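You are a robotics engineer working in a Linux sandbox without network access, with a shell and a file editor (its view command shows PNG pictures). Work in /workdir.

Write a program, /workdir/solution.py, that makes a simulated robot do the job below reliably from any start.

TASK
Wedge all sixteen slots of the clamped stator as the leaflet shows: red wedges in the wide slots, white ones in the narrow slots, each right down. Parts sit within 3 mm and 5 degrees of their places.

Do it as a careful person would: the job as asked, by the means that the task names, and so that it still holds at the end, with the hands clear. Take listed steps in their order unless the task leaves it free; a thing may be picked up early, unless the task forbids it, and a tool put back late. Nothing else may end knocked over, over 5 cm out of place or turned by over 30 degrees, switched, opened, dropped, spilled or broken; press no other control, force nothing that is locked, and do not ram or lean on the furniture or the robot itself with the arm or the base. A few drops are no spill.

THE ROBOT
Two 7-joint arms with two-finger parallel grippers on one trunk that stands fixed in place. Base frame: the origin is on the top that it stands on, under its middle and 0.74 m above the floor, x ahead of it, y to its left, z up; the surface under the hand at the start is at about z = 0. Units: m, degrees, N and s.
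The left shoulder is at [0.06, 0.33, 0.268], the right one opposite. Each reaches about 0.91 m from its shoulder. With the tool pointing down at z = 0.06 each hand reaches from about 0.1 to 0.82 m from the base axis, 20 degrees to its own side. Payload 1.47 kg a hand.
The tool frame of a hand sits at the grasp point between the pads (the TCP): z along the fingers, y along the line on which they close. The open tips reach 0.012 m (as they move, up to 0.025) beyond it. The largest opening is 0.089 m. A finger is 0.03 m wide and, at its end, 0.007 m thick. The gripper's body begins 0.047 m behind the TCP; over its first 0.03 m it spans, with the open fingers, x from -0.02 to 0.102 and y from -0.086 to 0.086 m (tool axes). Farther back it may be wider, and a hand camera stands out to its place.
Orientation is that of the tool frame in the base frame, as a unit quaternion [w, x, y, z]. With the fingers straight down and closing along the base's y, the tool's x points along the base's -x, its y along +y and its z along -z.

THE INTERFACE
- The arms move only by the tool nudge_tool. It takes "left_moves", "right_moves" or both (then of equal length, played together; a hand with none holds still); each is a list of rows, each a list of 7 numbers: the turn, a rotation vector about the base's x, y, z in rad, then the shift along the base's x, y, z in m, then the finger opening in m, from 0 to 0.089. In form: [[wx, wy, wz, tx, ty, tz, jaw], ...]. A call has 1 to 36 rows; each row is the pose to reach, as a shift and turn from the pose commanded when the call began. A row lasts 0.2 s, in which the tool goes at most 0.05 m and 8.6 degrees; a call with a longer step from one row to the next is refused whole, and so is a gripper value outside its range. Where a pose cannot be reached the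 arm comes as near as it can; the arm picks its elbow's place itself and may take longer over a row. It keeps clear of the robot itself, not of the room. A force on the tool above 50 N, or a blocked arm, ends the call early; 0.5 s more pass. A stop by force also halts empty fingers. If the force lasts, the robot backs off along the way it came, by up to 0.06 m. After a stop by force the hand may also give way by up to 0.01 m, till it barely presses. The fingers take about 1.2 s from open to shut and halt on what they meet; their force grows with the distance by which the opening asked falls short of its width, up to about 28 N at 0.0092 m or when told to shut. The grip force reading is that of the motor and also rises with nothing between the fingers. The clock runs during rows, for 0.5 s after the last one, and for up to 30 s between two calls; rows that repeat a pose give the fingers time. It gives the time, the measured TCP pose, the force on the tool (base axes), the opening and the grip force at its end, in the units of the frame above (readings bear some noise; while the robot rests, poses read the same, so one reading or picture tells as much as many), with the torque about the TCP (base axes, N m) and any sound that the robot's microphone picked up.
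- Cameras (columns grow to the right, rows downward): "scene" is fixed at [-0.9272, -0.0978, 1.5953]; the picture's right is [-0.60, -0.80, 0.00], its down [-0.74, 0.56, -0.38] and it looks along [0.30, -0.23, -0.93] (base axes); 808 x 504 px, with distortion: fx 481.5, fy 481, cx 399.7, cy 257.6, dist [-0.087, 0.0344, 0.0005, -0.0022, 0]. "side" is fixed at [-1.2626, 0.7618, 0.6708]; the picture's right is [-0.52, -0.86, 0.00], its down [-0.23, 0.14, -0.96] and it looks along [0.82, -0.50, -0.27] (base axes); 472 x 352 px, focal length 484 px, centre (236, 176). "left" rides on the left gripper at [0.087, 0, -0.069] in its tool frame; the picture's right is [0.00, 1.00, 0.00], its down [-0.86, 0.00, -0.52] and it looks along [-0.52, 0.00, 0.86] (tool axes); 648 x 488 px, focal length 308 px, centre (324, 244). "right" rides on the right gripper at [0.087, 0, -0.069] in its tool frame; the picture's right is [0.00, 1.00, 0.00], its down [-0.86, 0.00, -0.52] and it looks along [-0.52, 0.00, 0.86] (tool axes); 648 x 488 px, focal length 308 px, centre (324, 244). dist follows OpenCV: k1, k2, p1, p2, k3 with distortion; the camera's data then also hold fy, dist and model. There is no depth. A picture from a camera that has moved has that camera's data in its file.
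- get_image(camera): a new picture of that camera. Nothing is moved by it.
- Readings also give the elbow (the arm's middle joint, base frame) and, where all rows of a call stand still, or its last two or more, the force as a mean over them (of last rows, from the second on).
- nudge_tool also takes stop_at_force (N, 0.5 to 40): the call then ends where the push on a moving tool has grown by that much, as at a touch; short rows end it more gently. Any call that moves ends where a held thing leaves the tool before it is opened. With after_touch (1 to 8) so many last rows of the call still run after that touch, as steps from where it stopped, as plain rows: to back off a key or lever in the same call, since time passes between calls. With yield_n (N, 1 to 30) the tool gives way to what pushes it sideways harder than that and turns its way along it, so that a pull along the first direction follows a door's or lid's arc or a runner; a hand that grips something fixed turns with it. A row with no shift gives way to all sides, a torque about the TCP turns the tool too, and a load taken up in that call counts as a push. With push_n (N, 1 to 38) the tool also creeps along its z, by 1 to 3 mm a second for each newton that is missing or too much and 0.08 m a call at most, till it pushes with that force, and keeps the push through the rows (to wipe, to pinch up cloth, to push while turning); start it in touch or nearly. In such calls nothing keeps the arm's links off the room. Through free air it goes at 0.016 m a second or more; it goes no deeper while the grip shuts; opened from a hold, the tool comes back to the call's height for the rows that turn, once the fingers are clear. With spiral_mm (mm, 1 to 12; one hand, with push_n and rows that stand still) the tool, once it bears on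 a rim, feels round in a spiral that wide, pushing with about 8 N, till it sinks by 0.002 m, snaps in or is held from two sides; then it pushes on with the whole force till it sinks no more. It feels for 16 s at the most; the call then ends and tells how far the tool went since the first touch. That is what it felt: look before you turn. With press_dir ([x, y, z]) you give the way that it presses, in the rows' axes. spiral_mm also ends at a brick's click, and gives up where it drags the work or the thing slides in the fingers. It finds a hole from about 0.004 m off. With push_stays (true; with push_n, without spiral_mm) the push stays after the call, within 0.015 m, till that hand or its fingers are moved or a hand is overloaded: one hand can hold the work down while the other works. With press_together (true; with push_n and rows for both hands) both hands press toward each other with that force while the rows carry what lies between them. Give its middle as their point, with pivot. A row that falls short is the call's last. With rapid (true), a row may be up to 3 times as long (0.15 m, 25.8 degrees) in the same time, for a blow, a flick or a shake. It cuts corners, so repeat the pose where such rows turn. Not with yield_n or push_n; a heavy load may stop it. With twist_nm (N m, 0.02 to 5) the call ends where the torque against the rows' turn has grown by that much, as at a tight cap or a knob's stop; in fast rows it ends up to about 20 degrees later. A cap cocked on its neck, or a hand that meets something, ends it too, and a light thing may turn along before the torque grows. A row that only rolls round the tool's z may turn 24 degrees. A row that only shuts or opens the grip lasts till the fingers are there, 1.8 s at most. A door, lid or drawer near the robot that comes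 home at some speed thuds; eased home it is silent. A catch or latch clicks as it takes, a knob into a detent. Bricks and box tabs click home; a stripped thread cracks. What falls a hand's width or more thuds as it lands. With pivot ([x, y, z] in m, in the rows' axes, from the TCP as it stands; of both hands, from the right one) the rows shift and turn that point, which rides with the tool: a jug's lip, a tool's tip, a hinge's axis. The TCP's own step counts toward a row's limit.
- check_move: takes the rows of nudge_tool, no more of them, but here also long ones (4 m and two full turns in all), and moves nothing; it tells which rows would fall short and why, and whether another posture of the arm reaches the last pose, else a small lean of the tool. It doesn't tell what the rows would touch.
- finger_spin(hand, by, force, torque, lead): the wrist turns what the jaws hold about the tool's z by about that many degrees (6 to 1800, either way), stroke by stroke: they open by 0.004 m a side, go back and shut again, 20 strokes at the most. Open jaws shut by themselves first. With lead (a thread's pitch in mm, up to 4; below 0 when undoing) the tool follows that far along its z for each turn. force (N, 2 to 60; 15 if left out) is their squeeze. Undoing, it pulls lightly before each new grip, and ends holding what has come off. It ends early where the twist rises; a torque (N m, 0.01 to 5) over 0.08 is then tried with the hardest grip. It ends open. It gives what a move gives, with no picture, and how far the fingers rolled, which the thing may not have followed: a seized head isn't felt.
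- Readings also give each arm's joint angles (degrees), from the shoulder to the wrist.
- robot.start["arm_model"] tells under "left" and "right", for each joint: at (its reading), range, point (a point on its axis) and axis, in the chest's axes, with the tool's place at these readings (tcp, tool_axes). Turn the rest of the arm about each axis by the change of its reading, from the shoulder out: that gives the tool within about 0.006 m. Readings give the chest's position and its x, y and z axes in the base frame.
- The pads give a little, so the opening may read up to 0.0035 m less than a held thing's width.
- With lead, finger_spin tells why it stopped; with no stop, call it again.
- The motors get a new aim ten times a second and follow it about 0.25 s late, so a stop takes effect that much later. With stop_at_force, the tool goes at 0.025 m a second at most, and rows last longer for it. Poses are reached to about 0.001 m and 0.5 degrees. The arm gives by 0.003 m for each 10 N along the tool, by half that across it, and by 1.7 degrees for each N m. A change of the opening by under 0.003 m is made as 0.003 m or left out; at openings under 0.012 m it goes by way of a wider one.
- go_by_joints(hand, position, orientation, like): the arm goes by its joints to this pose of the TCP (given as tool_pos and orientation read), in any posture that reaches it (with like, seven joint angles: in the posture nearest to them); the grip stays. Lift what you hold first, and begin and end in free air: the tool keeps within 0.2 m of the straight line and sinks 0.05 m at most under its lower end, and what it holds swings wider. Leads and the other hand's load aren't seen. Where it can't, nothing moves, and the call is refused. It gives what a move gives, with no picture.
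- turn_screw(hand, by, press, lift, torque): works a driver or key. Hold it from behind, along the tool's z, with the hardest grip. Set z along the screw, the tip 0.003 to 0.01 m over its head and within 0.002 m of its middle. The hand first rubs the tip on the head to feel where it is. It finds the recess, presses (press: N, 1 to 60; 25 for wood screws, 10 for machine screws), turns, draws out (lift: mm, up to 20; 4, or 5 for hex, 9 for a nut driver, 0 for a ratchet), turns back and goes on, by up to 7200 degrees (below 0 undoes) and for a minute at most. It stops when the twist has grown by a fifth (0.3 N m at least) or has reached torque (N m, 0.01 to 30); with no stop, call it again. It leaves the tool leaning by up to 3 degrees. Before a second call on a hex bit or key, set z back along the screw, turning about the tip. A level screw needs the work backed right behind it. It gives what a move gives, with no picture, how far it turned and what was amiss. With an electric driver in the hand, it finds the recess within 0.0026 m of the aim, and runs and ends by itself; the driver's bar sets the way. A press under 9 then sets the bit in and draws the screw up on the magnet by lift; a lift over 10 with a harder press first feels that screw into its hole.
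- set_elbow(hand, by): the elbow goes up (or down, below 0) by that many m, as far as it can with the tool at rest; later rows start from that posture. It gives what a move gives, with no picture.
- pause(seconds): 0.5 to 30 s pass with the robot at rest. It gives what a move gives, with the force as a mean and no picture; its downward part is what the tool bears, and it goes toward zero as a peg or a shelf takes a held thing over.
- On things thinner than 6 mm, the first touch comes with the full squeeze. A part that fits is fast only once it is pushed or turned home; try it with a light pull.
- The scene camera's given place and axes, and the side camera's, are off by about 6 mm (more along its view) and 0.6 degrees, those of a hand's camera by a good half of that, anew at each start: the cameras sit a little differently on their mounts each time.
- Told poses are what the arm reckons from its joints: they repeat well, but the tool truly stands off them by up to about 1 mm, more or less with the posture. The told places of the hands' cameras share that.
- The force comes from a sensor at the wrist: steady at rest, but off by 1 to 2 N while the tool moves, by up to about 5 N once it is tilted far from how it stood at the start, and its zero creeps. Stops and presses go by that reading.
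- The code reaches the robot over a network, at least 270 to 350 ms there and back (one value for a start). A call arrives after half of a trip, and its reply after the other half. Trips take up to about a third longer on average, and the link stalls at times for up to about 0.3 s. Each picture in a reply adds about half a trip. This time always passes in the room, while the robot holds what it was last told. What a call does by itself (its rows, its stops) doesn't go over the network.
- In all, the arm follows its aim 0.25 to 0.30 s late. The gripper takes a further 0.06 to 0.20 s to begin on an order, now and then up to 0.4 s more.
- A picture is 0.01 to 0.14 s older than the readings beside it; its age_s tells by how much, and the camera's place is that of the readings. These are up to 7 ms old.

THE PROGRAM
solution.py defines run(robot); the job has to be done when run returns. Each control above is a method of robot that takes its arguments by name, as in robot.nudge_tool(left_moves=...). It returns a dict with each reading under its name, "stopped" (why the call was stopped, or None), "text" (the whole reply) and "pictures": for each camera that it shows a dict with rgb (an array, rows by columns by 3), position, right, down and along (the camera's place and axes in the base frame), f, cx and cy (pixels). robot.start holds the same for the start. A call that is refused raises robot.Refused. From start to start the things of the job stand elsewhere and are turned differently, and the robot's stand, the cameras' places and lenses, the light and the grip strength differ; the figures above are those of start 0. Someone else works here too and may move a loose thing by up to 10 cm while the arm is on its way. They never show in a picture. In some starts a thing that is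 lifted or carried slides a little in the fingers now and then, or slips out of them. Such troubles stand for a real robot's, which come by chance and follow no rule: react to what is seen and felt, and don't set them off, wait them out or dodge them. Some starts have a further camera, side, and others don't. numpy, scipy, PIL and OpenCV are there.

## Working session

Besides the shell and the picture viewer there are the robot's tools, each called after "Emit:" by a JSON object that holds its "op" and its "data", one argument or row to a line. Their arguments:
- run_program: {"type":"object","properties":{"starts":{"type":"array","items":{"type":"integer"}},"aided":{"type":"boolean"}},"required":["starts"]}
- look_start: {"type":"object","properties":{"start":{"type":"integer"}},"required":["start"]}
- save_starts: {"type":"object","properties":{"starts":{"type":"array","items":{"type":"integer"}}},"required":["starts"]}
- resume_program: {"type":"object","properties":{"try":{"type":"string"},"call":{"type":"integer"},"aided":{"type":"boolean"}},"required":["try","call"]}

Start 0 reads:
clock: 0.0
left_tool_pos: [0.3194, 0.0329, 0.3809]
left_orientation: [0.001, 0.0, 1.0, 0.0]
left_ft_force: [0.0, 0.0, 0.0]
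left_wrist_torque: [0.0, 0.0, 0.0]
left_width: 0.0888
left_gripper_force: 0.1
left_joint angles: [39.6, -15.6, 7.7, 107.7, 2.0, 87.6, -133.1]
left_elbow: [0.0331, 0.343, 0.5641]
right_tool_pos: [0.3136, -0.2343, 0.3751]
right_orientation: [-0.001, 0.0, 1.0, -0.001]
right_ft_force: [0.0, 0.0, 0.0]
right_wrist_torque: [0.0, 0.0, 0.0]
right_width: 0.0888
right_gripper_force: 0.1
right_joint angles: [61.4, -44.7, -23.8, 125.5, -16.6, 96.5, -137.9]
right_elbow: [-0.0038, -0.4909, 0.5099]
chest position: [0.0, 0.0001, 0.2679]
chest axes: [[1.0, 0.0004, 0.0], [-0.0004, 1.0, 0.0], [0.0, 0.0, 1.0]]
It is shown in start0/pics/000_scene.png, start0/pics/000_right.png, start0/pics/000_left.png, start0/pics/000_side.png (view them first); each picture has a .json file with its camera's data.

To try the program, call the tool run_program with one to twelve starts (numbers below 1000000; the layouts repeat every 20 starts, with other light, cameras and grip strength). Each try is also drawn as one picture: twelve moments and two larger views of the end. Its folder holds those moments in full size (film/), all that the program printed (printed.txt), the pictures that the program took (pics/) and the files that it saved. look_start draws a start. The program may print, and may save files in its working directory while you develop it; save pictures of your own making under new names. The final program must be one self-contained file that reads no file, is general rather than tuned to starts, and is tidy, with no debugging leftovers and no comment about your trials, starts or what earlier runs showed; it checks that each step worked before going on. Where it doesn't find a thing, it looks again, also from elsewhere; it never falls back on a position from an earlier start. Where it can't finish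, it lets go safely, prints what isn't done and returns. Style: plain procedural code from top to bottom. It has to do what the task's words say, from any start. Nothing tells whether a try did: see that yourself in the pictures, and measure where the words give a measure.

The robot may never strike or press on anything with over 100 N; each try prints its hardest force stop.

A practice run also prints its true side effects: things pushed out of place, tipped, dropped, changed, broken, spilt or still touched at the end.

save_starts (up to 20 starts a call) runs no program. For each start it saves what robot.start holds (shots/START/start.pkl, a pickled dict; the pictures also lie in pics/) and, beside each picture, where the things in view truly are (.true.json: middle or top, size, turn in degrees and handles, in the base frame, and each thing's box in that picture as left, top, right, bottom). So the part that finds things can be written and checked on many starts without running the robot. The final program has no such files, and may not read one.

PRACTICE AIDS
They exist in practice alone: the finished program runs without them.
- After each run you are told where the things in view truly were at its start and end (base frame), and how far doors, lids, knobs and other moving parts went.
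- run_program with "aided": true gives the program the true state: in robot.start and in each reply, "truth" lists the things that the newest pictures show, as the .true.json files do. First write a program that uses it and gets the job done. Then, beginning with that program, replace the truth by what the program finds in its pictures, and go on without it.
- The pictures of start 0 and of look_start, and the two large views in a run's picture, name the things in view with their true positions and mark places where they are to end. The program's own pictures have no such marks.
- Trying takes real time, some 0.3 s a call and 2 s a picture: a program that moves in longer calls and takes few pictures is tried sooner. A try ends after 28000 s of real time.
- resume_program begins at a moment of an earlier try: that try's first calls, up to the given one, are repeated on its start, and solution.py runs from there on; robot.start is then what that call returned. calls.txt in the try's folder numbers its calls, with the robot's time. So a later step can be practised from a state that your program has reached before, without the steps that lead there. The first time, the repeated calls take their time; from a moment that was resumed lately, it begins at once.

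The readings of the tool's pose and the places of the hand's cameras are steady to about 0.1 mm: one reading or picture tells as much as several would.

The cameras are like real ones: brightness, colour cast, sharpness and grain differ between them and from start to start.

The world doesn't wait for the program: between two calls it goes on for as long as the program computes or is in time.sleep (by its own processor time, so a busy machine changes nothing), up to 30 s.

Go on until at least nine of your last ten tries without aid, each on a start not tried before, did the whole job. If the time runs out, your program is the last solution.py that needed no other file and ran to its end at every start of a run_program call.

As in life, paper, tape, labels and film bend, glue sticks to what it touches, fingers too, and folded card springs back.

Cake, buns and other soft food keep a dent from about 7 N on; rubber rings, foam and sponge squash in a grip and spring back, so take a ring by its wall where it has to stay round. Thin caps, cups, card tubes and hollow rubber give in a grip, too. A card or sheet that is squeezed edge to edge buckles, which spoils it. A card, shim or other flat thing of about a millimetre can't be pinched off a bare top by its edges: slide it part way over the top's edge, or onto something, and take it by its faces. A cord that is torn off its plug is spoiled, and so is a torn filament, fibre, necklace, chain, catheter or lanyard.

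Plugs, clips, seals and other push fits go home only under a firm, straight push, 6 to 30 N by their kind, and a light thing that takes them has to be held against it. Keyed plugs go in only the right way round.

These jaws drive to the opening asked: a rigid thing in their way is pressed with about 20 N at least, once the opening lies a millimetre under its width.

```bash
cd /workdir; ls -laR . | head -50; cat start0/pics/*.json; nproc; free -g; python3 -c "import numpy, scipy, cv2, PIL; print(numpy.__version__, scipy.__version__, cv2.__version__, PIL.__version__)"
```

```text
.:
total 16
drwxr-xr-x  4 agent agent 4096 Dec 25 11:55 .
drwxr-xr-x 22 root  root  4096 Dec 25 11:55 ..
drwxr-xr-x  2 agent agent 4096 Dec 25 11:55 pics
drwxr-xr-x  3 agent agent 4096 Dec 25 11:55 start0

./pics:
total 8
drwxr-xr-x 2 agent agent 4096 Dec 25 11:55 .
drwxr-xr-x 4 agent agent 4096 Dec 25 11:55 ..

./start0:
total 12
drwxr-xr-x 3 agent agent 4096 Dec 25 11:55 .
drwxr-xr-x 4 agent agent 4096 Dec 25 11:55 ..
drwxr-xr-x 2 agent agent 4096 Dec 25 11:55 pics

./start0/pics:
total 1780
drwxr-xr-x 2 agent agent   4096 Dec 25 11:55 .
drwxr-xr-x 3 agent agent   4096 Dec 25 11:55 ..
-rw-r--r-- 1 agent agent    195 Jan  1  1970 000_left.json
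-rw-r--r-- 1 agent agent 477743 Jan  1  1970 000_left.png
-rw-r--r-- 1 agent agent    194 Jan  1  1970 000_right.json
-rw-r--r-- 1 agent agent 510475 Jan  1  1970 000_right.png
-rw-r--r-- 1 agent agent    278 Jan  1  1970 000_scene.json
-rw-r--r-- 1 agent agent 539899 Jan  1  1970 000_scene.png
-rw-r--r-- 1 agent agent    199 Jan  1  1970 000_side.json
-rw-r--r-- 1 agent agent 262814 Jan  1  1970 000_side.png
{"position": [0.2336, 0.0335, 0.4503], "right": [-0.0012, 1.0, 0.0013], "down": [0.8551, 0.0003, 0.5185], "along": [0.5185, 0.0017, -0.8551], "f": 308.1, "cx": 324.0, "cy": 244.0, "age_s": 0.054}{"position": [0.2268, -0.2349, 0.4436], "right": [-0.001, 1.0, 0.0001], "down": [0.8566, 0.0008, 0.5159], "along": [0.5159, 0.0007, -0.8566], "f": 308.1, "cx": 324.0, "cy": 244.0, "age_s": 0.05}{"position": [-0.9272, -0.0978, 1.5953], "right": [-0.6039, -0.797, 0.0], "down": [-0.7383, 0.5594, -0.3767], "along": [0.3002, -0.2275, -0.9263], "f": 481.5, "cx": 399.7, "cy": 257.6, "fy": 481.0, "dist": [-0.087, 0.0344, 0.0005, -0.0022, 0], "model": "radial", "age_s": 0.091}{"position": [-1.2626, 0.7618, 0.6708], "right": [-0.5167, -0.8562, 0.0], "down": [-0.2329, 0.1405, -0.9623], "along": [0.8239, -0.4972, -0.272], "f": 483.6, "cx": 236.0, "cy": 176.0, "age_s": 0.074}2
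               total        used        free      shared  buff/cache   available
Mem:               3           0           3           0           0           3
Swap:              0           0           0
2.3.5 1.16.1 4.12.0 12.3.0
```

View /workdir/start0/pics/000_scene.png

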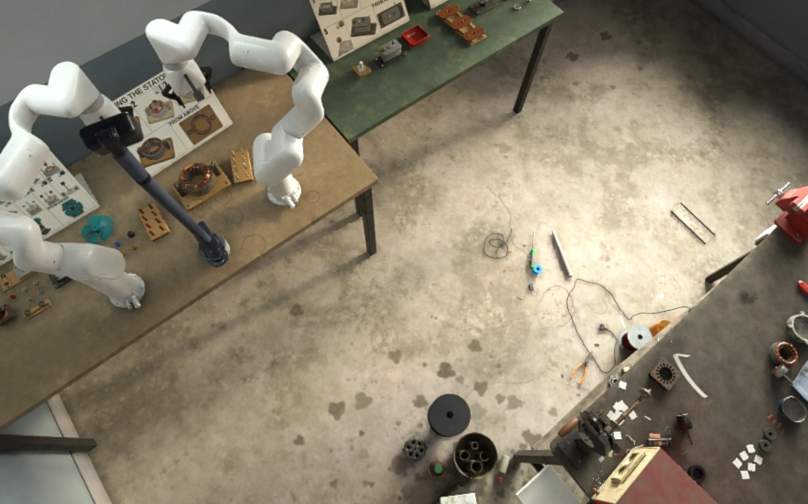

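View /workdir/start0/pics/000_right.png

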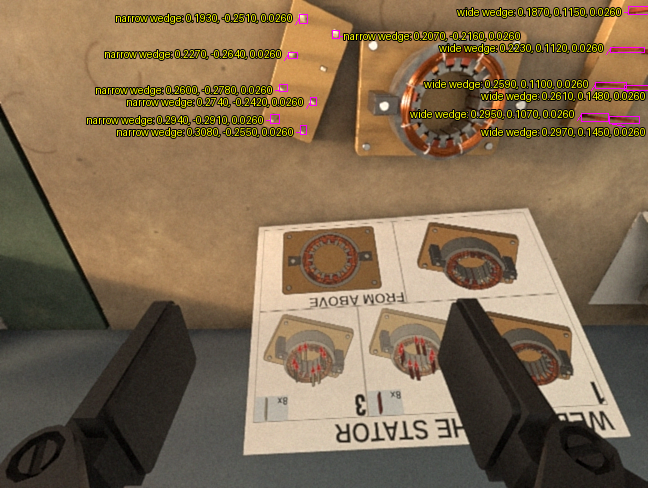

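View /workdir/start0/pics/000_left.png

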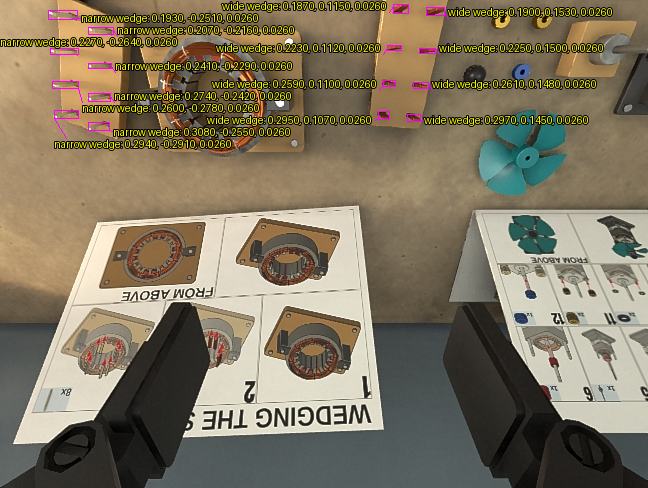

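View /workdir/start0/pics/000_side.png

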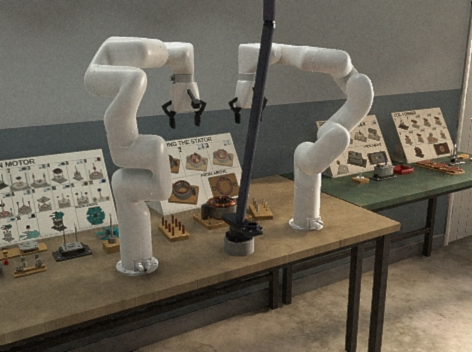

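Emit:
{"op": "save_starts", "data": {
  "starts": [0,1,2,3,4,5,6,7,8,9,10,11,12,13,14,15,16,17,18,19]
}}

```text
shots/0: start.pkl, pics/000_scene.true.json, pics/000_right.true.json, pics/000_left.true.json, pics/000_side.true.json
shots/1: start.pkl, pics/000_scene.true.json, pics/000_right.true.json, pics/000_left.true.json, pics/000_side.true.json
shots/2: start.pkl, pics/000_scene.true.json, pics/000_right.true.json, pics/000_left.true.json, pics/000_side.true.json
shots/3: start.pkl, pics/000_scene.true.json, pics/000_right.true.json, pics/000_left.true.json, pics/000_side.true.json
shots/4: start.pkl, pics/000_scene.true.json, pics/000_right.true.json, pics/000_left.true.json, pics/000_side.true.json
shots/5: start.pkl, pics/000_scene.true.json, pics/000_right.true.json, pics/000_left.true.json, pics/000_side.true.json
shots/6: start.pkl, pics/000_scene.true.json, pics/000_right.true.json, pics/000_left.true.json, pics/000_side.true.json
shots/7: start.pkl, pics/000_scene.true.json, pics/000_right.true.json, pics/000_left.true.json, pics/000_side.true.json
shots/8: start.pkl, pics/000_scene.true.json, pics/000_right.true.json, pics/000_left.true.json, pics/000_side.true.json
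shots/9: start.pkl, pics/000_scene.true.json, pics/000_right.true.json, pics/000_left.true.json, pics/000_side.true.json
shots/10: start.pkl, pics/000_scene.true.json, pics/000_right.true.json, pics/000_left.true.json, pics/000_side.true.json
shots/11: start.pkl, pics/000_scene.true.json, pics/000_right.true.json, pics/000_left.true.json, pics/000_side.true.json
shots/12: start.pkl, pics/000_scene.true.json, pics/000_right.true.json, pics/000_left.true.json, pics/000_side.true.json
shots/13: start.pkl, pics/000_scene.true.json, pics/000_right.true.json, pics/000_left.true.json, pics/000_side.true.json
shots/14: start.pkl, pics/000_scene.true.json, pics/000_right.true.json, pics/000_left.true.json, pics/000_side.true.json
shots/15: start.pkl, pics/000_scene.true.json, pics/000_right.true.json, pics/000_left.true.json, pics/000_side.true.json
shots/16: start.pkl, pics/000_scene.true.json, pics/000_right.true.json, pics/000_left.true.json, pics/000_side.true.json
shots/17: start.pkl, pics/000_scene.true.json, pics/000_right.true.json, pics/000_left.true.json, pics/000_side.true.json
shots/18: start.pkl, pics/000_scene.true.json, pics/000_right.true.json, pics/000_left.true.json, pics/000_side.true.json
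shots/19: start.pkl, pics/000_scene.true.json, pics/000_right.true.json, pics/000_left.true.json, pics/000_side.true.json
```

Emit:
{"op": "look_start", "data": {
  "start": 1
}}

```text
clock: 0.0
left_tool_pos: [0.3826, 0.0824, 0.3049]
left_orientation: [0.0, 0.0, 1.0, 0.0]
left_ft_force: [0.0, 0.0, 0.0]
left_wrist_torque: [0.0, 0.0, 0.0]
left_width: 0.0889
left_gripper_force: 0.1
left_joint angles: [42.0, -14.0, -4.0, 118.9, -1.0, 75.1, -141.6]
left_elbow: [0.047, 0.346, 0.5649]
right_tool_pos: [0.3316, -0.2081, 0.3557]
right_orientation: [0.0, 0.0, 1.0, 0.0]
right_ft_force: [0.0, 0.0, 0.0]
right_wrist_torque: [0.0, 0.0, 0.0]
right_width: 0.0889
right_gripper_force: 0.1
right_joint angles: [62.9, -40.0, -25.3, 126.3, -16.0, 90.9, -137.3]
right_elbow: [0.0108, -0.4762, 0.5232]
chest position: [0.0001, 0.0001, 0.268]
chest axes: [[1.0, 0.0, 0.0], [0.0, 1.0, 0.0], [0.0, 0.0, 1.0]]
pictures: runs/002_start1/pics/000_scene.png, runs/002_start1/pics/000_right.png, runs/002_start1/pics/000_left.png, runs/002_start1/pics/000_side.png
```

```bash
cd /workdir; ls shots/0 shots/0/pics; cat shots/0/pics/000_left.true.json; echo; python3 -c "
import pickle
s=pickle.load(open('shots/0/start.pkl','rb'))
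for k,v in s.items():
    if k=='pictures':
        for c,p in v.items(): print(c,{a:(b if a!='rgb' else b.shape) for a,b in p.items()})
    else: print(k,repr(v))
"
```

```text
shots/0:
pics
start.pkl

shots/0/pics:
000_left.json
000_left.png
000_left.true.json
000_right.json
000_right.png
000_right.true.json
000_scene.json
000_scene.png
000_scene.true.json
000_side.json
000_side.png
000_side.true.json
{"time_s": 0.0, "things": [{"name": "wide wedge", "centre": [0.19, 0.153, 0.026], "size": [0.008, 0.003, 0.052], "yaw": -94.0, "tilt": 0, "foot_top_z": [0.0, 0.052], "box": [426, 7, 444, 15]}, {"name": "wide wedge", "centre": [0.187, 0.115, 0.026], "size": [0.008, 0.003, 0.052], "yaw": -94.0, "tilt": 0, "foot_top_z": [0.0, 0.052], "box": [393, 4, 408, 13]}, {"name": "narrow wedge", "centre": [0.207, -0.216, 0.026], "size": [0.006, 0.003, 0.052], "yaw": -112.0, "tilt": 0, "foot_top_z": [0.0, 0.052], "box": [88, 27, 113, 34]}, {"name": "narrow wedge", "centre": [0.193, -0.251, 0.026], "size": [0.006, 0.003, 0.052], "yaw": -112.0, "tilt": 0, "foot_top_z": [0.0, 0.052], "box": [48, 10, 77, 19]}, {"name": "wide wedge", "centre": [0.225, 0.15, 0.026], "size": [0.008, 0.003, 0.052], "yaw": -94.0, "tilt": 0, "foot_top_z": [0.0, 0.052], "box": [419, 48, 435, 53]}, {"name": "wide wedge", "centre": [0.223, 0.112, 0.026], "size": [0.008, 0.003, 0.052], "yaw": -94.0, "tilt": 0, "foot_top_z": [0.0, 0.052], "box": [387, 45, 401, 50]}, {"name": "narrow wedge", "centre": [0.241, -0.229, 0.026], "size": [0.006, 0.003, 0.052], "yaw": -112.0, "tilt": 0, "foot_top_z": [0.0, 0.052], "box": [88, 63, 111, 68]}, {"name": "narrow wedge", "centre": [0.227, -0.264, 0.026], "size": [0.006, 0.003, 0.052], "yaw": -112.0, "tilt": 0, "foot_top_z": [0.0, 0.052], "box": [50, 48, 78, 54]}, {"name": "wide wedge",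 "centre": [0.261, 0.148, 0.026], "size": [0.008, 0.003, 0.052], "yaw": -94.0, "tilt": 0, "foot_top_z": [0.0, 0.052], "box": [413, 82, 428, 88]}, {"name": "wide wedge", "centre": [0.259, 0.11, 0.026], "size": [0.008, 0.003, 0.052], "yaw": -94.0, "tilt": 0, "foot_top_z": [0.0, 0.052], "box": [383, 80, 395, 86]}, {"name": "narrow wedge", "centre": [0.274, -0.242, 0.026], "size": [0.006, 0.003, 0.052], "yaw": -112.0, "tilt": 0, "foot_top_z": [0.0, 0.052], "box": [88, 93, 110, 101]}, {"name": "narrow wedge", "centre": [0.26, -0.278, 0.026], "size": [0.006, 0.003, 0.052], "yaw": -112.0, "tilt": 0, "foot_top_z": [0.0, 0.052], "box": [52, 81, 78, 88]}, {"name": "wide wedge", "centre": [0.297, 0.145, 0.026], "size": [0.008, 0.003, 0.052], "yaw": -94.0, "tilt": 0, "foot_top_z": [0.0, 0.052], "box": [407, 114, 420, 121]}, {"name": "wide wedge", "centre": [0.295, 0.107, 0.026], "size": [0.008, 0.003, 0.052], "yaw": -94.0, "tilt": 0, "foot_top_z": [0.0, 0.052], "box": [378, 111, 389, 119]}, {"name": "narrow wedge", "centre": [0.308, -0.255, 0.026], "size": [0.006, 0.003, 0.052], "yaw": -112.0, "tilt": 0, "foot_top_z": [0.0, 0.052], "box": [88, 122, 109, 130]}, {"name": "narrow wedge", "centre": [0.294, -0.291, 0.026], "size": [0.006, 0.003, 0.052], "yaw": -112.0, "tilt": 0, "foot_top_z": [0.0, 0.052], "box": [54, 110, 78, 118]}]}
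stopped None
text 'clock: 0.0\nleft_tool_pos: [0.3194, 0.0329, 0.3809]\nleft_orientation: [0.001, 0.0, 1.0, 0.0]\nleft_ft_force: [0.0, 0.0, 0.0]\nleft_wrist_torque: [0.0, 0.0, 0.0]\nleft_width: 0.0888\nleft_gripper_force: 0.1\nleft_joint angles: [39.6, -15.6, 7.7, 107.7, 2.0, 87.6, -133.1]\nleft_elbow: [0.0331, 0.343, 0.5641]\nright_tool_pos: [0.3136, -0.2343, 0.3751]\nright_orientation: [-0.001, 0.0, 1.0, -0.001]\nright_ft_force: [0.0, 0.0, 0.0]\nright_wrist_torque: [0.0, 0.0, 0.0]\nright_width: 0.0888\nright_gripper_force: 0.1\nright_joint angles: [61.4, -44.7, -23.8, 125.5, -16.6, 96.5, -137.9]\nright_elbow: [-0.0038, -0.4909, 0.5099]\nchest position: [0.0, 0.0001, 0.2679]\nchest axes: [[1.0, 0.0004, 0.0], [-0.0004, 1.0, 0.0], [0.0, 0.0, 1.0]]'
clock 0.0
left_tool_pos [0.3194, 0.0329, 0.3809]
left_orientation [0.001, 0.0, 1.0, 0.0]
left_ft_force [0.0, 0.0, 0.0]
left_wrist_torque [0.0, 0.0, 0.0]
left_width 0.0888
left_gripper_force 0.1
left_joint angles [39.6, -15.6, 7.7, 107.7, 2.0, 87.6, -133.1]
left_elbow [0.0331, 0.343, 0.5641]
right_tool_pos [0.3136, -0.2343, 0.3751]
right_orientation [-0.001, 0.0, 1.0, -0.001]
right_ft_force [0.0, 0.0, 0.0]
right_wrist_torque [0.0, 0.0, 0.0]
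right_width 0.0888
right_gripper_force 0.1
right_joint angles [61.4, -44.7, -23.8, 125.5, -16.6, 96.5, -137.9]
right_elbow [-0.0038, -0.4909, 0.5099]
chest position [0.0, 0.0001, 0.2679]
chest axes [[1.0, 0.0004, 0.0], [-0.0004, 1.0, 0.0], [0.0, 0.0, 1.0]]
scene {'position': array([-0.9272, -0.0978,  1.5953]), 'right': array([-0.6039, -0.797 ,  0.    ]), 'down': array([-0.7383,  0.5594, -0.3767]), 'along': array([ 0.3002, -0.2275, -0.9263]), 'f': 481.5, 'cx': 399.7, 'cy': 257.6, 'fy': 481.0, 'dist': array([-0.087 ,  0.0344,  0.0005, -0.0022,  0.    ]), 'model': 'radial', 'age_s': 0.091, 'rgb': (504, 808, 3)}
right {'position': array([ 0.2268, -0.2349,  0.4436]), 'right': array([-1.e-03,  1.e+00,  1.e-04]), 'down': array([8.566e-01, 8.000e-04, 5.159e-01]), 'along': array([ 5.159e-01,  7.000e-04, -8.566e-01]), 'f': 308.1, 'cx': 324.0, 'cy': 244.0, 'age_s': 0.05, 'rgb': (488, 648, 3)}
left {'position': array([0.2336, 0.0335, 0.4503]), 'right': array([-0.0012,  1.    ,  0.0013]), 'down': array([8.551e-01, 3.000e-04, 5.185e-01]), 'along': array([ 0.5185,  0.0017, -0.8551]), 'f': 308.1, 'cx': 324.0, 'cy': 244.0, 'age_s': 0.054, 'rgb': (488, 648, 3)}
side {'position': array([-1.2626,  0.7618,  0.6708]), 'right': array([-0.5167, -0.8562,  0.    ]), 'down': array([-0.2329,  0.1405, -0.9623]), 'along': array([ 0.8239, -0.4972, -0.272 ]), 'f': 483.6, 'cx': 236.0, 'cy': 176.0, 'age_s': 0.074, 'rgb': (352, 472, 3)}
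arm_model {'left': {'at': [39.63, -15.56, 7.68, 107.74, 2.01, 87.63, -133.06], 'range': [[-175.0, 175.0], [-116.0, 118.0], [-175.0, 175.0], [-3.0, 181.0], [-175.0, 175.0], [-95.0, 178.0], [-175.0, 175.0]], 'point': [[0.06, 0.33, 0.0], [0.06, 0.33, 0.0], [-0.0005, 0.3801, 0.2823], [0.0336, 0.3427, 0.2963], [0.2674, 0.0885, 0.3598], [0.2674, 0.0885, 0.3598], [0.3194, 0.033, 0.2628]], 'axis': [[0.0, 0.0, -1.0], [0.6378, 0.7702, 0.0], [0.2066, -0.171, -0.9634], [0.7312, 0.6812, 0.0358], [-0.6822, 0.7301, 0.0405], [0.7307, 0.6827, 0.0008], [-0.0012, 0.0001, 1.0]], 'slides': [False, False, False, False, False, False, False], 'tcp': [0.3196, 0.033, 0.1131], 'tool_axes': [[-1.0, 0.0, -0.0012], [0.0, 1.0, -0.0001], [0.0012, -0.0001, -1.0]]}, 'right': {'at': [61.4, -44.74, -23.84, 125.5, -16.62, 96.53, -137.92], 'range': [[-175.0, 175.0], [-116.0, 118.0], [-175.0, 175.0], [-3.0, 181.0], [-175.0, 175.0], [-95.0, 178.0], [-175.0, 175.0]], 'point': [[0.06, -0.33, 0.0], [0.06, -0.33, 0.0], [-0.0387, -0.5111, 0.2081], [-0.0038, -0.4913, 0.2419], [0.2576, -0.2853, 0.354], [0.2576, -0.2853, 0.354], [0.3139, -0.2345, 0.2568]], 'axis': [[0.0, 0.0, 1.0], [-0.878, 0.4786, 0.0], [-0.3369, -0.6181, 0.7103], [-0.6657, 0.6898, 0.2845], [0.7377, 0.6658, 0.1117], [-0.67, 0.7423, 0.0002], [-0.0016, -0.0012, -1.0]], 'slides': [False, False, False, False, False, False, False], 'tcp': [0.3136, -0.2346, 0.107], 'tool_axes': [[-1.0, 0.0002, 0.0016], [0.0002, 1.0, -0.0012], [-0.0016, -0.0012, -1.0]]}}
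```

View /workdir/runs/002_start1/pics/000_right.png

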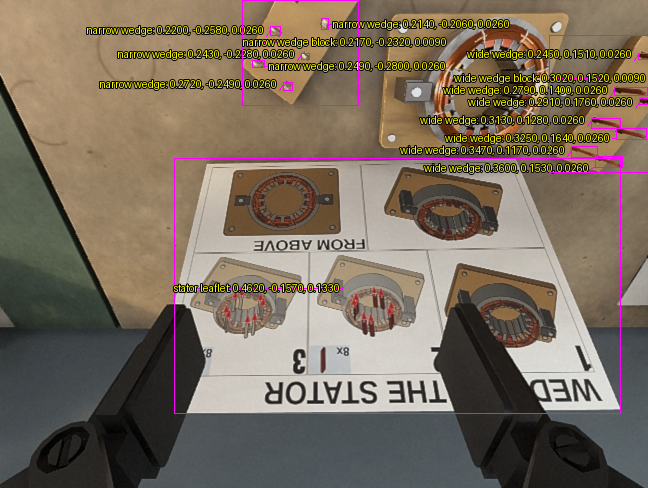

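```bash
cd /workdir; python3 -c "
import json,glob,pickle
for s in range(20):
    th={}
    for f in glob.glob(f'shots/{s}/pics/*.true.json'):
        for t in json.load(open(f))['things']:
            th[(t['name'],tuple(t.get('centre',t.get('top',[]))))]=t
    st=pickle.load(open(f'shots/{s}/start.pkl','rb'))
    print('==',s,st['left_tool_pos'],st['right_tool_pos'],st['chest position'],list(st['pictures']))
    for k in sorted(th):
        t=dict(th[k]); t.pop('box')
        if s==0 or 'wedge'!=t['name'][-5:]:
            if s==0 or any(w in t['name'] for w in ('stator','wedge')): print('  ',t)
"
```

```text
== 0 [0.3194, 0.0329, 0.3809] [0.3136, -0.2343, 0.3751] [0.0, 0.0001, 0.2679] ['scene', 'right', 'left', 'side']
   {'name': 'narrow wedge', 'centre': [0.193, -0.251, 0.026], 'size': [0.006, 0.003, 0.052], 'yaw': -112.0, 'tilt': 0, 'foot_top_z': [0.0, 0.052]}
   {'name': 'narrow wedge', 'centre': [0.207, -0.216, 0.026], 'size': [0.006, 0.003, 0.052], 'yaw': -112.0, 'tilt': 0, 'foot_top_z': [0.0, 0.052]}
   {'name': 'narrow wedge', 'centre': [0.227, -0.264, 0.026], 'size': [0.006, 0.003, 0.052], 'yaw': -112.0, 'tilt': 0, 'foot_top_z': [0.0, 0.052]}
   {'name': 'narrow wedge', 'centre': [0.241, -0.229, 0.026], 'size': [0.006, 0.003, 0.052], 'yaw': -112.0, 'tilt': 0, 'foot_top_z': [0.0, 0.052]}
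   {'name': 'narrow wedge', 'centre': [0.26, -0.278, 0.026], 'size': [0.006, 0.003, 0.052], 'yaw': -112.0, 'tilt': 0, 'foot_top_z': [0.0, 0.052]}
   {'name': 'narrow wedge', 'centre': [0.274, -0.242, 0.026], 'size': [0.006, 0.003, 0.052], 'yaw': -112.0, 'tilt': 0, 'foot_top_z': [0.0, 0.052]}
   {'name': 'narrow wedge', 'centre': [0.294, -0.291, 0.026], 'size': [0.006, 0.003, 0.052], 'yaw': -112.0, 'tilt': 0, 'foot_top_z': [0.0, 0.052]}
   {'name': 'narrow wedge', 'centre': [0.308, -0.255, 0.026], 'size': [0.006, 0.003, 0.052], 'yaw': -112.0, 'tilt': 0, 'foot_top_z': [0.0, 0.052]}
   {'name': 'wide wedge', 'centre': [0.187, 0.115, 0.026], 'size': [0.008, 0.003, 0.052], 'yaw': -94.0, 'tilt': 0, 'foot_top_z': [0.0, 0.052]}
   {'name': 'wide wedge', 'centre': [0.19, 0.153, 0.026], 'size': [0.008, 0.003, 0.052], 'yaw': -94.0, 'tilt': 0, 'foot_top_z': [0.0, 0.052]}
   {'name': 'wide wedge', 'centre': [0.223, 0.112, 0.026], 'size': [0.008, 0.003, 0.052], 'yaw': -94.0, 'tilt': 0, 'foot_top_z': [0.0, 0.052]}
   {'name': 'wide wedge', 'centre': [0.225, 0.15, 0.026], 'size': [0.008, 0.003, 0.052], 'yaw': -94.0, 'tilt': 0, 'foot_top_z': [0.0, 0.052]}
   {'name': 'wide wedge', 'centre': [0.259, 0.11, 0.026], 'size': [0.008, 0.003, 0.052], 'yaw': -94.0, 'tilt': 0, 'foot_top_z': [0.0, 0.052]}
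   {'name': 'wide wedge', 'centre': [0.261, 0.148, 0.026], 'size': [0.008, 0.003, 0.052], 'yaw': -94.0, 'tilt': 0, 'foot_top_z': [0.0, 0.052]}
   {'name': 'wide wedge', 'centre': [0.295, 0.107, 0.026], 'size': [0.008, 0.003, 0.052], 'yaw': -94.0, 'tilt': 0, 'foot_top_z': [0.0, 0.052]}
   {'name': 'wide wedge', 'centre': [0.297, 0.145, 0.026], 'size': [0.008, 0.003, 0.052], 'yaw': -94.0, 'tilt': 0, 'foot_top_z': [0.0, 0.052]}
== 1 [0.3826, 0.0824, 0.3049] [0.3316, -0.2081, 0.3557] [0.0001, 0.0001, 0.268] ['scene', 'right', 'left', 'side']Traceback (most recent call last):
  File "<string>", line 11, in <module>
    t=dict(th[k]); t.pop('box')
                   ~~~~~^^^^^^^
KeyError: 'box'
```

```bash
cd /workdir; python3 -c "
import json,glob,pickle
for s in range(20):
    th={}
    for f in glob.glob(f'shots/{s}/pics/*.true.json'):
        for t in json.load(open(f))['things']:
            th[(t['name'],tuple(t.get('centre',t.get('top',[]))))]=t
    st=pickle.load(open(f'shots/{s}/start.pkl','rb'))
    print('==',s,st['left_tool_pos'],st['right_tool_pos'],st['chest position'],list(st['pictures']))
    for k in sorted(th):
        t=dict(th[k]); t.pop('box',0)
        if 'wedge'!=t['name'][-5:]:
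            if s==1 or any(w in t['name'] for w in ('stator','wedge')): print('  ',t)
"
```

```text
== 0 [0.3194, 0.0329, 0.3809] [0.3136, -0.2343, 0.3751] [0.0, 0.0001, 0.2679] ['scene', 'right', 'left', 'side']
== 1 [0.3826, 0.0824, 0.3049] [0.3316, -0.2081, 0.3557] [0.0001, 0.0001, 0.268] ['scene', 'right', 'left', 'side']
   {'name': 'narrow wedge block', 'centre': [0.217, -0.232, 0.009], 'size': [0.07, 0.14, 0.018], 'yaw': -127.0, 'tilt': 0, 'foot_top_z': [0.0, 0.018]}
   {'name': 'stator leaflet', 'centre': [0.462, -0.157, 0.133], 'size': [0.42, 0.193, 0.265], 'yaw': -89.0, 'tilt': 0, 'foot_top_z': [0.0, 0.265]}
   {'name': 'wide wedge block', 'centre': [0.302, 0.152, 0.009], 'size': [0.07, 0.14, 0.018], 'yaw': -109.0, 'tilt': 0, 'foot_top_z': [0.0, 0.018]}
== 2 [0.3757, 0.1094, 0.3388] [0.4108, -0.2128, 0.3114] [-0.0002, 0.0, 0.2681] ['scene', 'right', 'left', 'side']
   {'name': 'narrow wedge block', 'centre': [0.194, -0.227, 0.009], 'size': [0.07, 0.14, 0.018], 'yaw': -83.0, 'tilt': 0, 'foot_top_z': [0.0, 0.018]}
   {'name': 'stator leaflet', 'centre': [0.509, -0.143, 0.133], 'size': [0.42, 0.193, 0.265], 'yaw': -88.0, 'tilt': 0, 'foot_top_z': [0.0, 0.265]}
   {'name': 'wide wedge block', 'centre': [0.209, 0.162, 0.009], 'size': [0.07, 0.14, 0.018], 'yaw': -117.0, 'tilt': 0, 'foot_top_z': [0.0, 0.018]}
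== 3 [0.3866, 0.0642, 0.3057] [0.3918, -0.2455, 0.3333] [0.0, 0.0001, 0.2681] ['scene', 'right', 'left', 'side']
   {'name': 'narrow wedge block', 'centre': [0.253, -0.211, 0.009], 'size': [0.07, 0.14, 0.018], 'yaw': -109.0, 'tilt': 0, 'foot_top_z': [0.0, 0.018]}
   {'name': 'stator leaflet', 'centre': [0.572, -0.011, 0.133], 'size': [0.42, 0.193, 0.265], 'yaw': -82.0, 'tilt': 0, 'foot_top_z': [0.0, 0.265]}
   {'name': 'wide wedge block', 'centre': [0.248, 0.104, 0.009], 'size': [0.07, 0.14, 0.018], 'yaw': -89.0, 'tilt': 0, 'foot_top_z': [0.0, 0.018]}
== 4 [0.3559, 0.2952, 0.3645] [0.3859, -0.0673, 0.3207] [-0.0, -0.0, 0.2681] ['scene', 'right', 'left', 'side']
   {'name': 'narrow wedge block', 'centre': [0.18, -0.142, 0.009], 'size': [0.07, 0.14, 0.018], 'yaw': -117.0, 'tilt': 0, 'foot_top_z': [0.0, 0.018]}
   {'name': 'stator leaflet', 'centre': [0.444, 0.109, 0.133], 'size': [0.42, 0.193, 0.265], 'yaw': -103.0, 'tilt': 0, 'foot_top_z': [0.0, 0.265]}
   {'name': 'wide wedge block', 'centre': [0.208, 0.262, 0.009], 'size': [0.07, 0.14, 0.018], 'yaw': -117.0, 'tilt': 0, 'foot_top_z': [0.0, 0.018]}
== 5 [0.4377, 0.1499, 0.2753] [0.3751, -0.1122, 0.3155] [0.0, -0.0, 0.268] ['scene', 'right', 'left', 'side']
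   {'name': 'narrow wedge block', 'centre': [0.386, -0.177, 0.009], 'size': [0.07, 0.14, 0.018], 'yaw': -86.0, 'tilt': 0, 'foot_top_z': [0.0, 0.018]}
   {'name': 'stator leaflet', 'centre': [0.597, -0.04, 0.133], 'size': [0.42, 0.193, 0.265], 'yaw': -85.0, 'tilt': 0, 'foot_top_z': [0.0, 0.265]}
   {'name': 'wide wedge block', 'centre': [0.205, 0.19, 0.009], 'size': [0.07, 0.14, 0.018], 'yaw': -79.0, 'tilt': 0, 'foot_top_z': [0.0, 0.018]}
== 6 [0.3885, 0.2509, 0.2913] [0.4503, -0.1071, 0.2829] [0.0002, -0.0001, 0.2679] ['scene', 'right', 'left', 'side']
   {'name': 'stator leaflet', 'centre': [0.553, 0.013, 0.133], 'size': [0.42, 0.193, 0.265], 'yaw': -82.0, 'tilt': 0, 'foot_top_z': [0.0, 0.265]}
   {'name': 'wide wedge block', 'centre': [0.312, 0.193, 0.009], 'size': [0.07, 0.14, 0.018], 'yaw': -99.0, 'tilt': 0, 'foot_top_z': [0.0, 0.018]}
== 7 [0.3901, 0.2501, 0.353] [0.3792, -0.0968, 0.3511] [-0.0001, 0.0002, 0.2681] ['scene', 'right', 'left', 'side']
   {'name': 'stator leaflet', 'centre': [0.524, -0.1, 0.133], 'size': [0.42, 0.193, 0.265], 'yaw': -91.0, 'tilt': 0, 'foot_top_z': [0.0, 0.265]}
   {'name': 'wide wedge block', 'centre': [0.286, 0.218, 0.009], 'size': [0.07, 0.14, 0.018], 'yaw': -78.0, 'tilt': 0, 'foot_top_z': [0.0, 0.018]}
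== 8 [0.4375, 0.1512, 0.2929] [0.418, -0.1984, 0.2819] [0.0002, -0.0, 0.2679] ['scene', 'right', 'left', 'side']
   {'name': 'narrow wedge block', 'centre': [0.29, -0.185, 0.009], 'size': [0.07, 0.14, 0.018], 'yaw': -66.0, 'tilt': 0, 'foot_top_z': [0.0, 0.018]}
   {'name': 'stator leaflet', 'centre': [0.546, 0.065, 0.133], 'size': [0.42, 0.193, 0.265], 'yaw': -86.0, 'tilt': 0, 'foot_top_z': [0.0, 0.265]}
   {'name': 'wide wedge block', 'centre': [0.245, 0.184, 0.009], 'size': [0.07, 0.14, 0.018], 'yaw': -83.0, 'tilt': 0, 'foot_top_z': [0.0, 0.018]}
== 9 [0.3845, 0.0732, 0.2942] [0.3254, -0.2177, 0.3618] [0.0001, 0.0, 0.268] ['scene', 'right', 'left', 'side']
   {'name': 'narrow wedge block', 'centre': [0.327, -0.226, 0.009], 'size': [0.07, 0.14, 0.018], 'yaw': -71.0, 'tilt': 0, 'foot_top_z': [0.0, 0.018]}
   {'name': 'stator leaflet', 'centre': [0.532, 0.036, 0.133], 'size': [0.42, 0.193, 0.265], 'yaw': -95.0, 'tilt': 0, 'foot_top_z': [0.0, 0.265]}
   {'name': 'wide wedge block', 'centre': [0.18, 0.126, 0.009], 'size': [0.07, 0.14, 0.018], 'yaw': -126.0, 'tilt': 0, 'foot_top_z': [0.0, 0.018]}
== 10 [0.5021, 0.0167, 0.3131] [0.3622, -0.3596, 0.357] [-0.0001, 0.0001, 0.268] ['scene', 'right', 'left', 'side']
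   {'name': 'narrow wedge block', 'centre': [0.288, -0.293, 0.009], 'size': [0.07, 0.14, 0.018], 'yaw': -75.0, 'tilt': 0, 'foot_top_z': [0.0, 0.018]}
   {'name': 'stator leaflet', 'centre': [0.577, -0.103, 0.133], 'size': [0.42, 0.193, 0.265], 'yaw': -95.0, 'tilt': 0, 'foot_top_z': [0.0, 0.265]}
   {'name': 'wide wedge block', 'centre': [0.314, 0.095, 0.009], 'size': [0.07, 0.14, 0.018], 'yaw': -108.0, 'tilt': 0, 'foot_top_z': [0.0, 0.018]}
== 11 [0.3231, 0.2206, 0.3665] [0.4538, -0.0913, 0.271] [-0.0001, 0.0001, 0.2678] ['scene', 'right', 'left', 'side']
== 12 [0.4242, 0.1863, 0.2957] [0.3708, -0.1245, 0.366] [-0.0001, 0.0, 0.2679] ['scene', 'right', 'left', 'side']
== 13 [0.4278, 0.1766, 0.2798] [0.3729, -0.1219, 0.3682] [0.0001, -0.0002, 0.2681] ['scene', 'right', 'left', 'side']
   {'name': 'wide wedge block', 'centre': [0.318, 0.221, 0.009], 'size': [0.07, 0.14, 0.018], 'yaw': -71.0, 'tilt': 0, 'foot_top_z': [0.0, 0.018]}
== 14 [0.3955, 0.2403, 0.3446] [0.3785, -0.1012, 0.3303] [-0.0, 0.0001, 0.268] ['scene', 'right', 'left', 'side']
== 15 [0.3806, 0.2631, 0.3491] [0.3874, -0.0559, 0.3061] [0.0002, -0.0001, 0.2679] ['scene', 'right', 'left', 'side']
   {'name': 'narrow wedge block', 'centre': [0.243, -0.137, 0.009], 'size': [0.07, 0.14, 0.018], 'yaw': -106.0, 'tilt': 0, 'foot_top_z': [0.0, 0.018]}
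   {'name': 'stator leaflet', 'centre': [0.562, 0.114, 0.133], 'size': [0.42, 0.193, 0.265], 'yaw': -86.0, 'tilt': 0, 'foot_top_z': [0.0, 0.265]}
   {'name': 'wide wedge block', 'centre': [0.354, 0.235, 0.009], 'size': [0.07, 0.14, 0.018], 'yaw': -74.0, 'tilt': 0, 'foot_top_z': [0.0, 0.018]}
== 16 [0.4192, 0.1962, 0.3156] [0.3639, -0.1451, 0.3513] [-0.0001, 0.0001, 0.268] ['scene', 'right', 'left', 'side']
== 17 [0.4156, 0.2045, 0.2894] [0.3781, -0.1015, 0.3652] [0.0, -0.0001, 0.268] ['scene', 'right', 'left', 'side']
   {'name': 'narrow wedge block', 'centre': [0.38, -0.139, 0.009], 'size': [0.07, 0.14, 0.018], 'yaw': -113.0, 'tilt': 0, 'foot_top_z': [0.0, 0.018]}
   {'name': 'stator leaflet', 'centre': [0.585, 0.052, 0.133], 'size': [0.42, 0.193, 0.265], 'yaw': -88.0, 'tilt': 0, 'foot_top_z': [0.0, 0.265]}
   {'name': 'wide wedge block', 'centre': [0.235, 0.208, 0.009], 'size': [0.07, 0.14, 0.018], 'yaw': -60.0, 'tilt': 0, 'foot_top_z': [0.0, 0.018]}
== 18 [0.3887, 0.0473, 0.3094] [0.3256, -0.2185, 0.3702] [-0.0001, -0.0001, 0.268] ['scene', 'right', 'left', 'side']
== 19 [0.3869, 0.0624, 0.3296] [0.3921, -0.246, 0.3085] [0.0, 0.0001, 0.2679] ['scene', 'right', 'left', 'side']
   {'name': 'narrow wedge block', 'centre': [0.24, -0.224, 0.009], 'size': [0.07, 0.14, 0.018], 'yaw': -87.0, 'tilt': 0, 'foot_top_z': [0.0, 0.018]}
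   {'name': 'stator leaflet', 'centre': [0.512, -0.036, 0.133], 'size': [0.42, 0.193, 0.265], 'yaw': -77.0, 'tilt': 0, 'foot_top_z': [0.0, 0.265]}
   {'name': 'wide wedge block', 'centre': [0.276, 0.119, 0.009], 'size': [0.07, 0.14, 0.018], 'yaw': -91.0, 'tilt': 0, 'foot_top_z': [0.0, 0.018]}
```

```bash
cd /workdir; mkdir -p view; python3 -c "
from PIL import Image
import numpy as np
for part in range(2):
    M=Image.new('RGB',(4*486,5*250))
    for i in range(10):
        s=part*10+i
        for j,c in enumerate(['right','left']):
            im=Image.open(f'shots/{s}/pics/000_{c}.png').crop((0,0,648,333)).resize((486,250))
            M.paste(im,((i%2*2+j)*486,(i//2)*250))
    M.save(f'view/m{part}.png')
M=Image.new('RGB',(5*404,4*252))
for s in range(20):
    M.paste(Image.open(f'shots/{s}/pics/000_scene.png').resize((404,252)),((s%5)*404,(s//5)*252))
M.save('view/ms.png')
"
```

```text
(no output)
```

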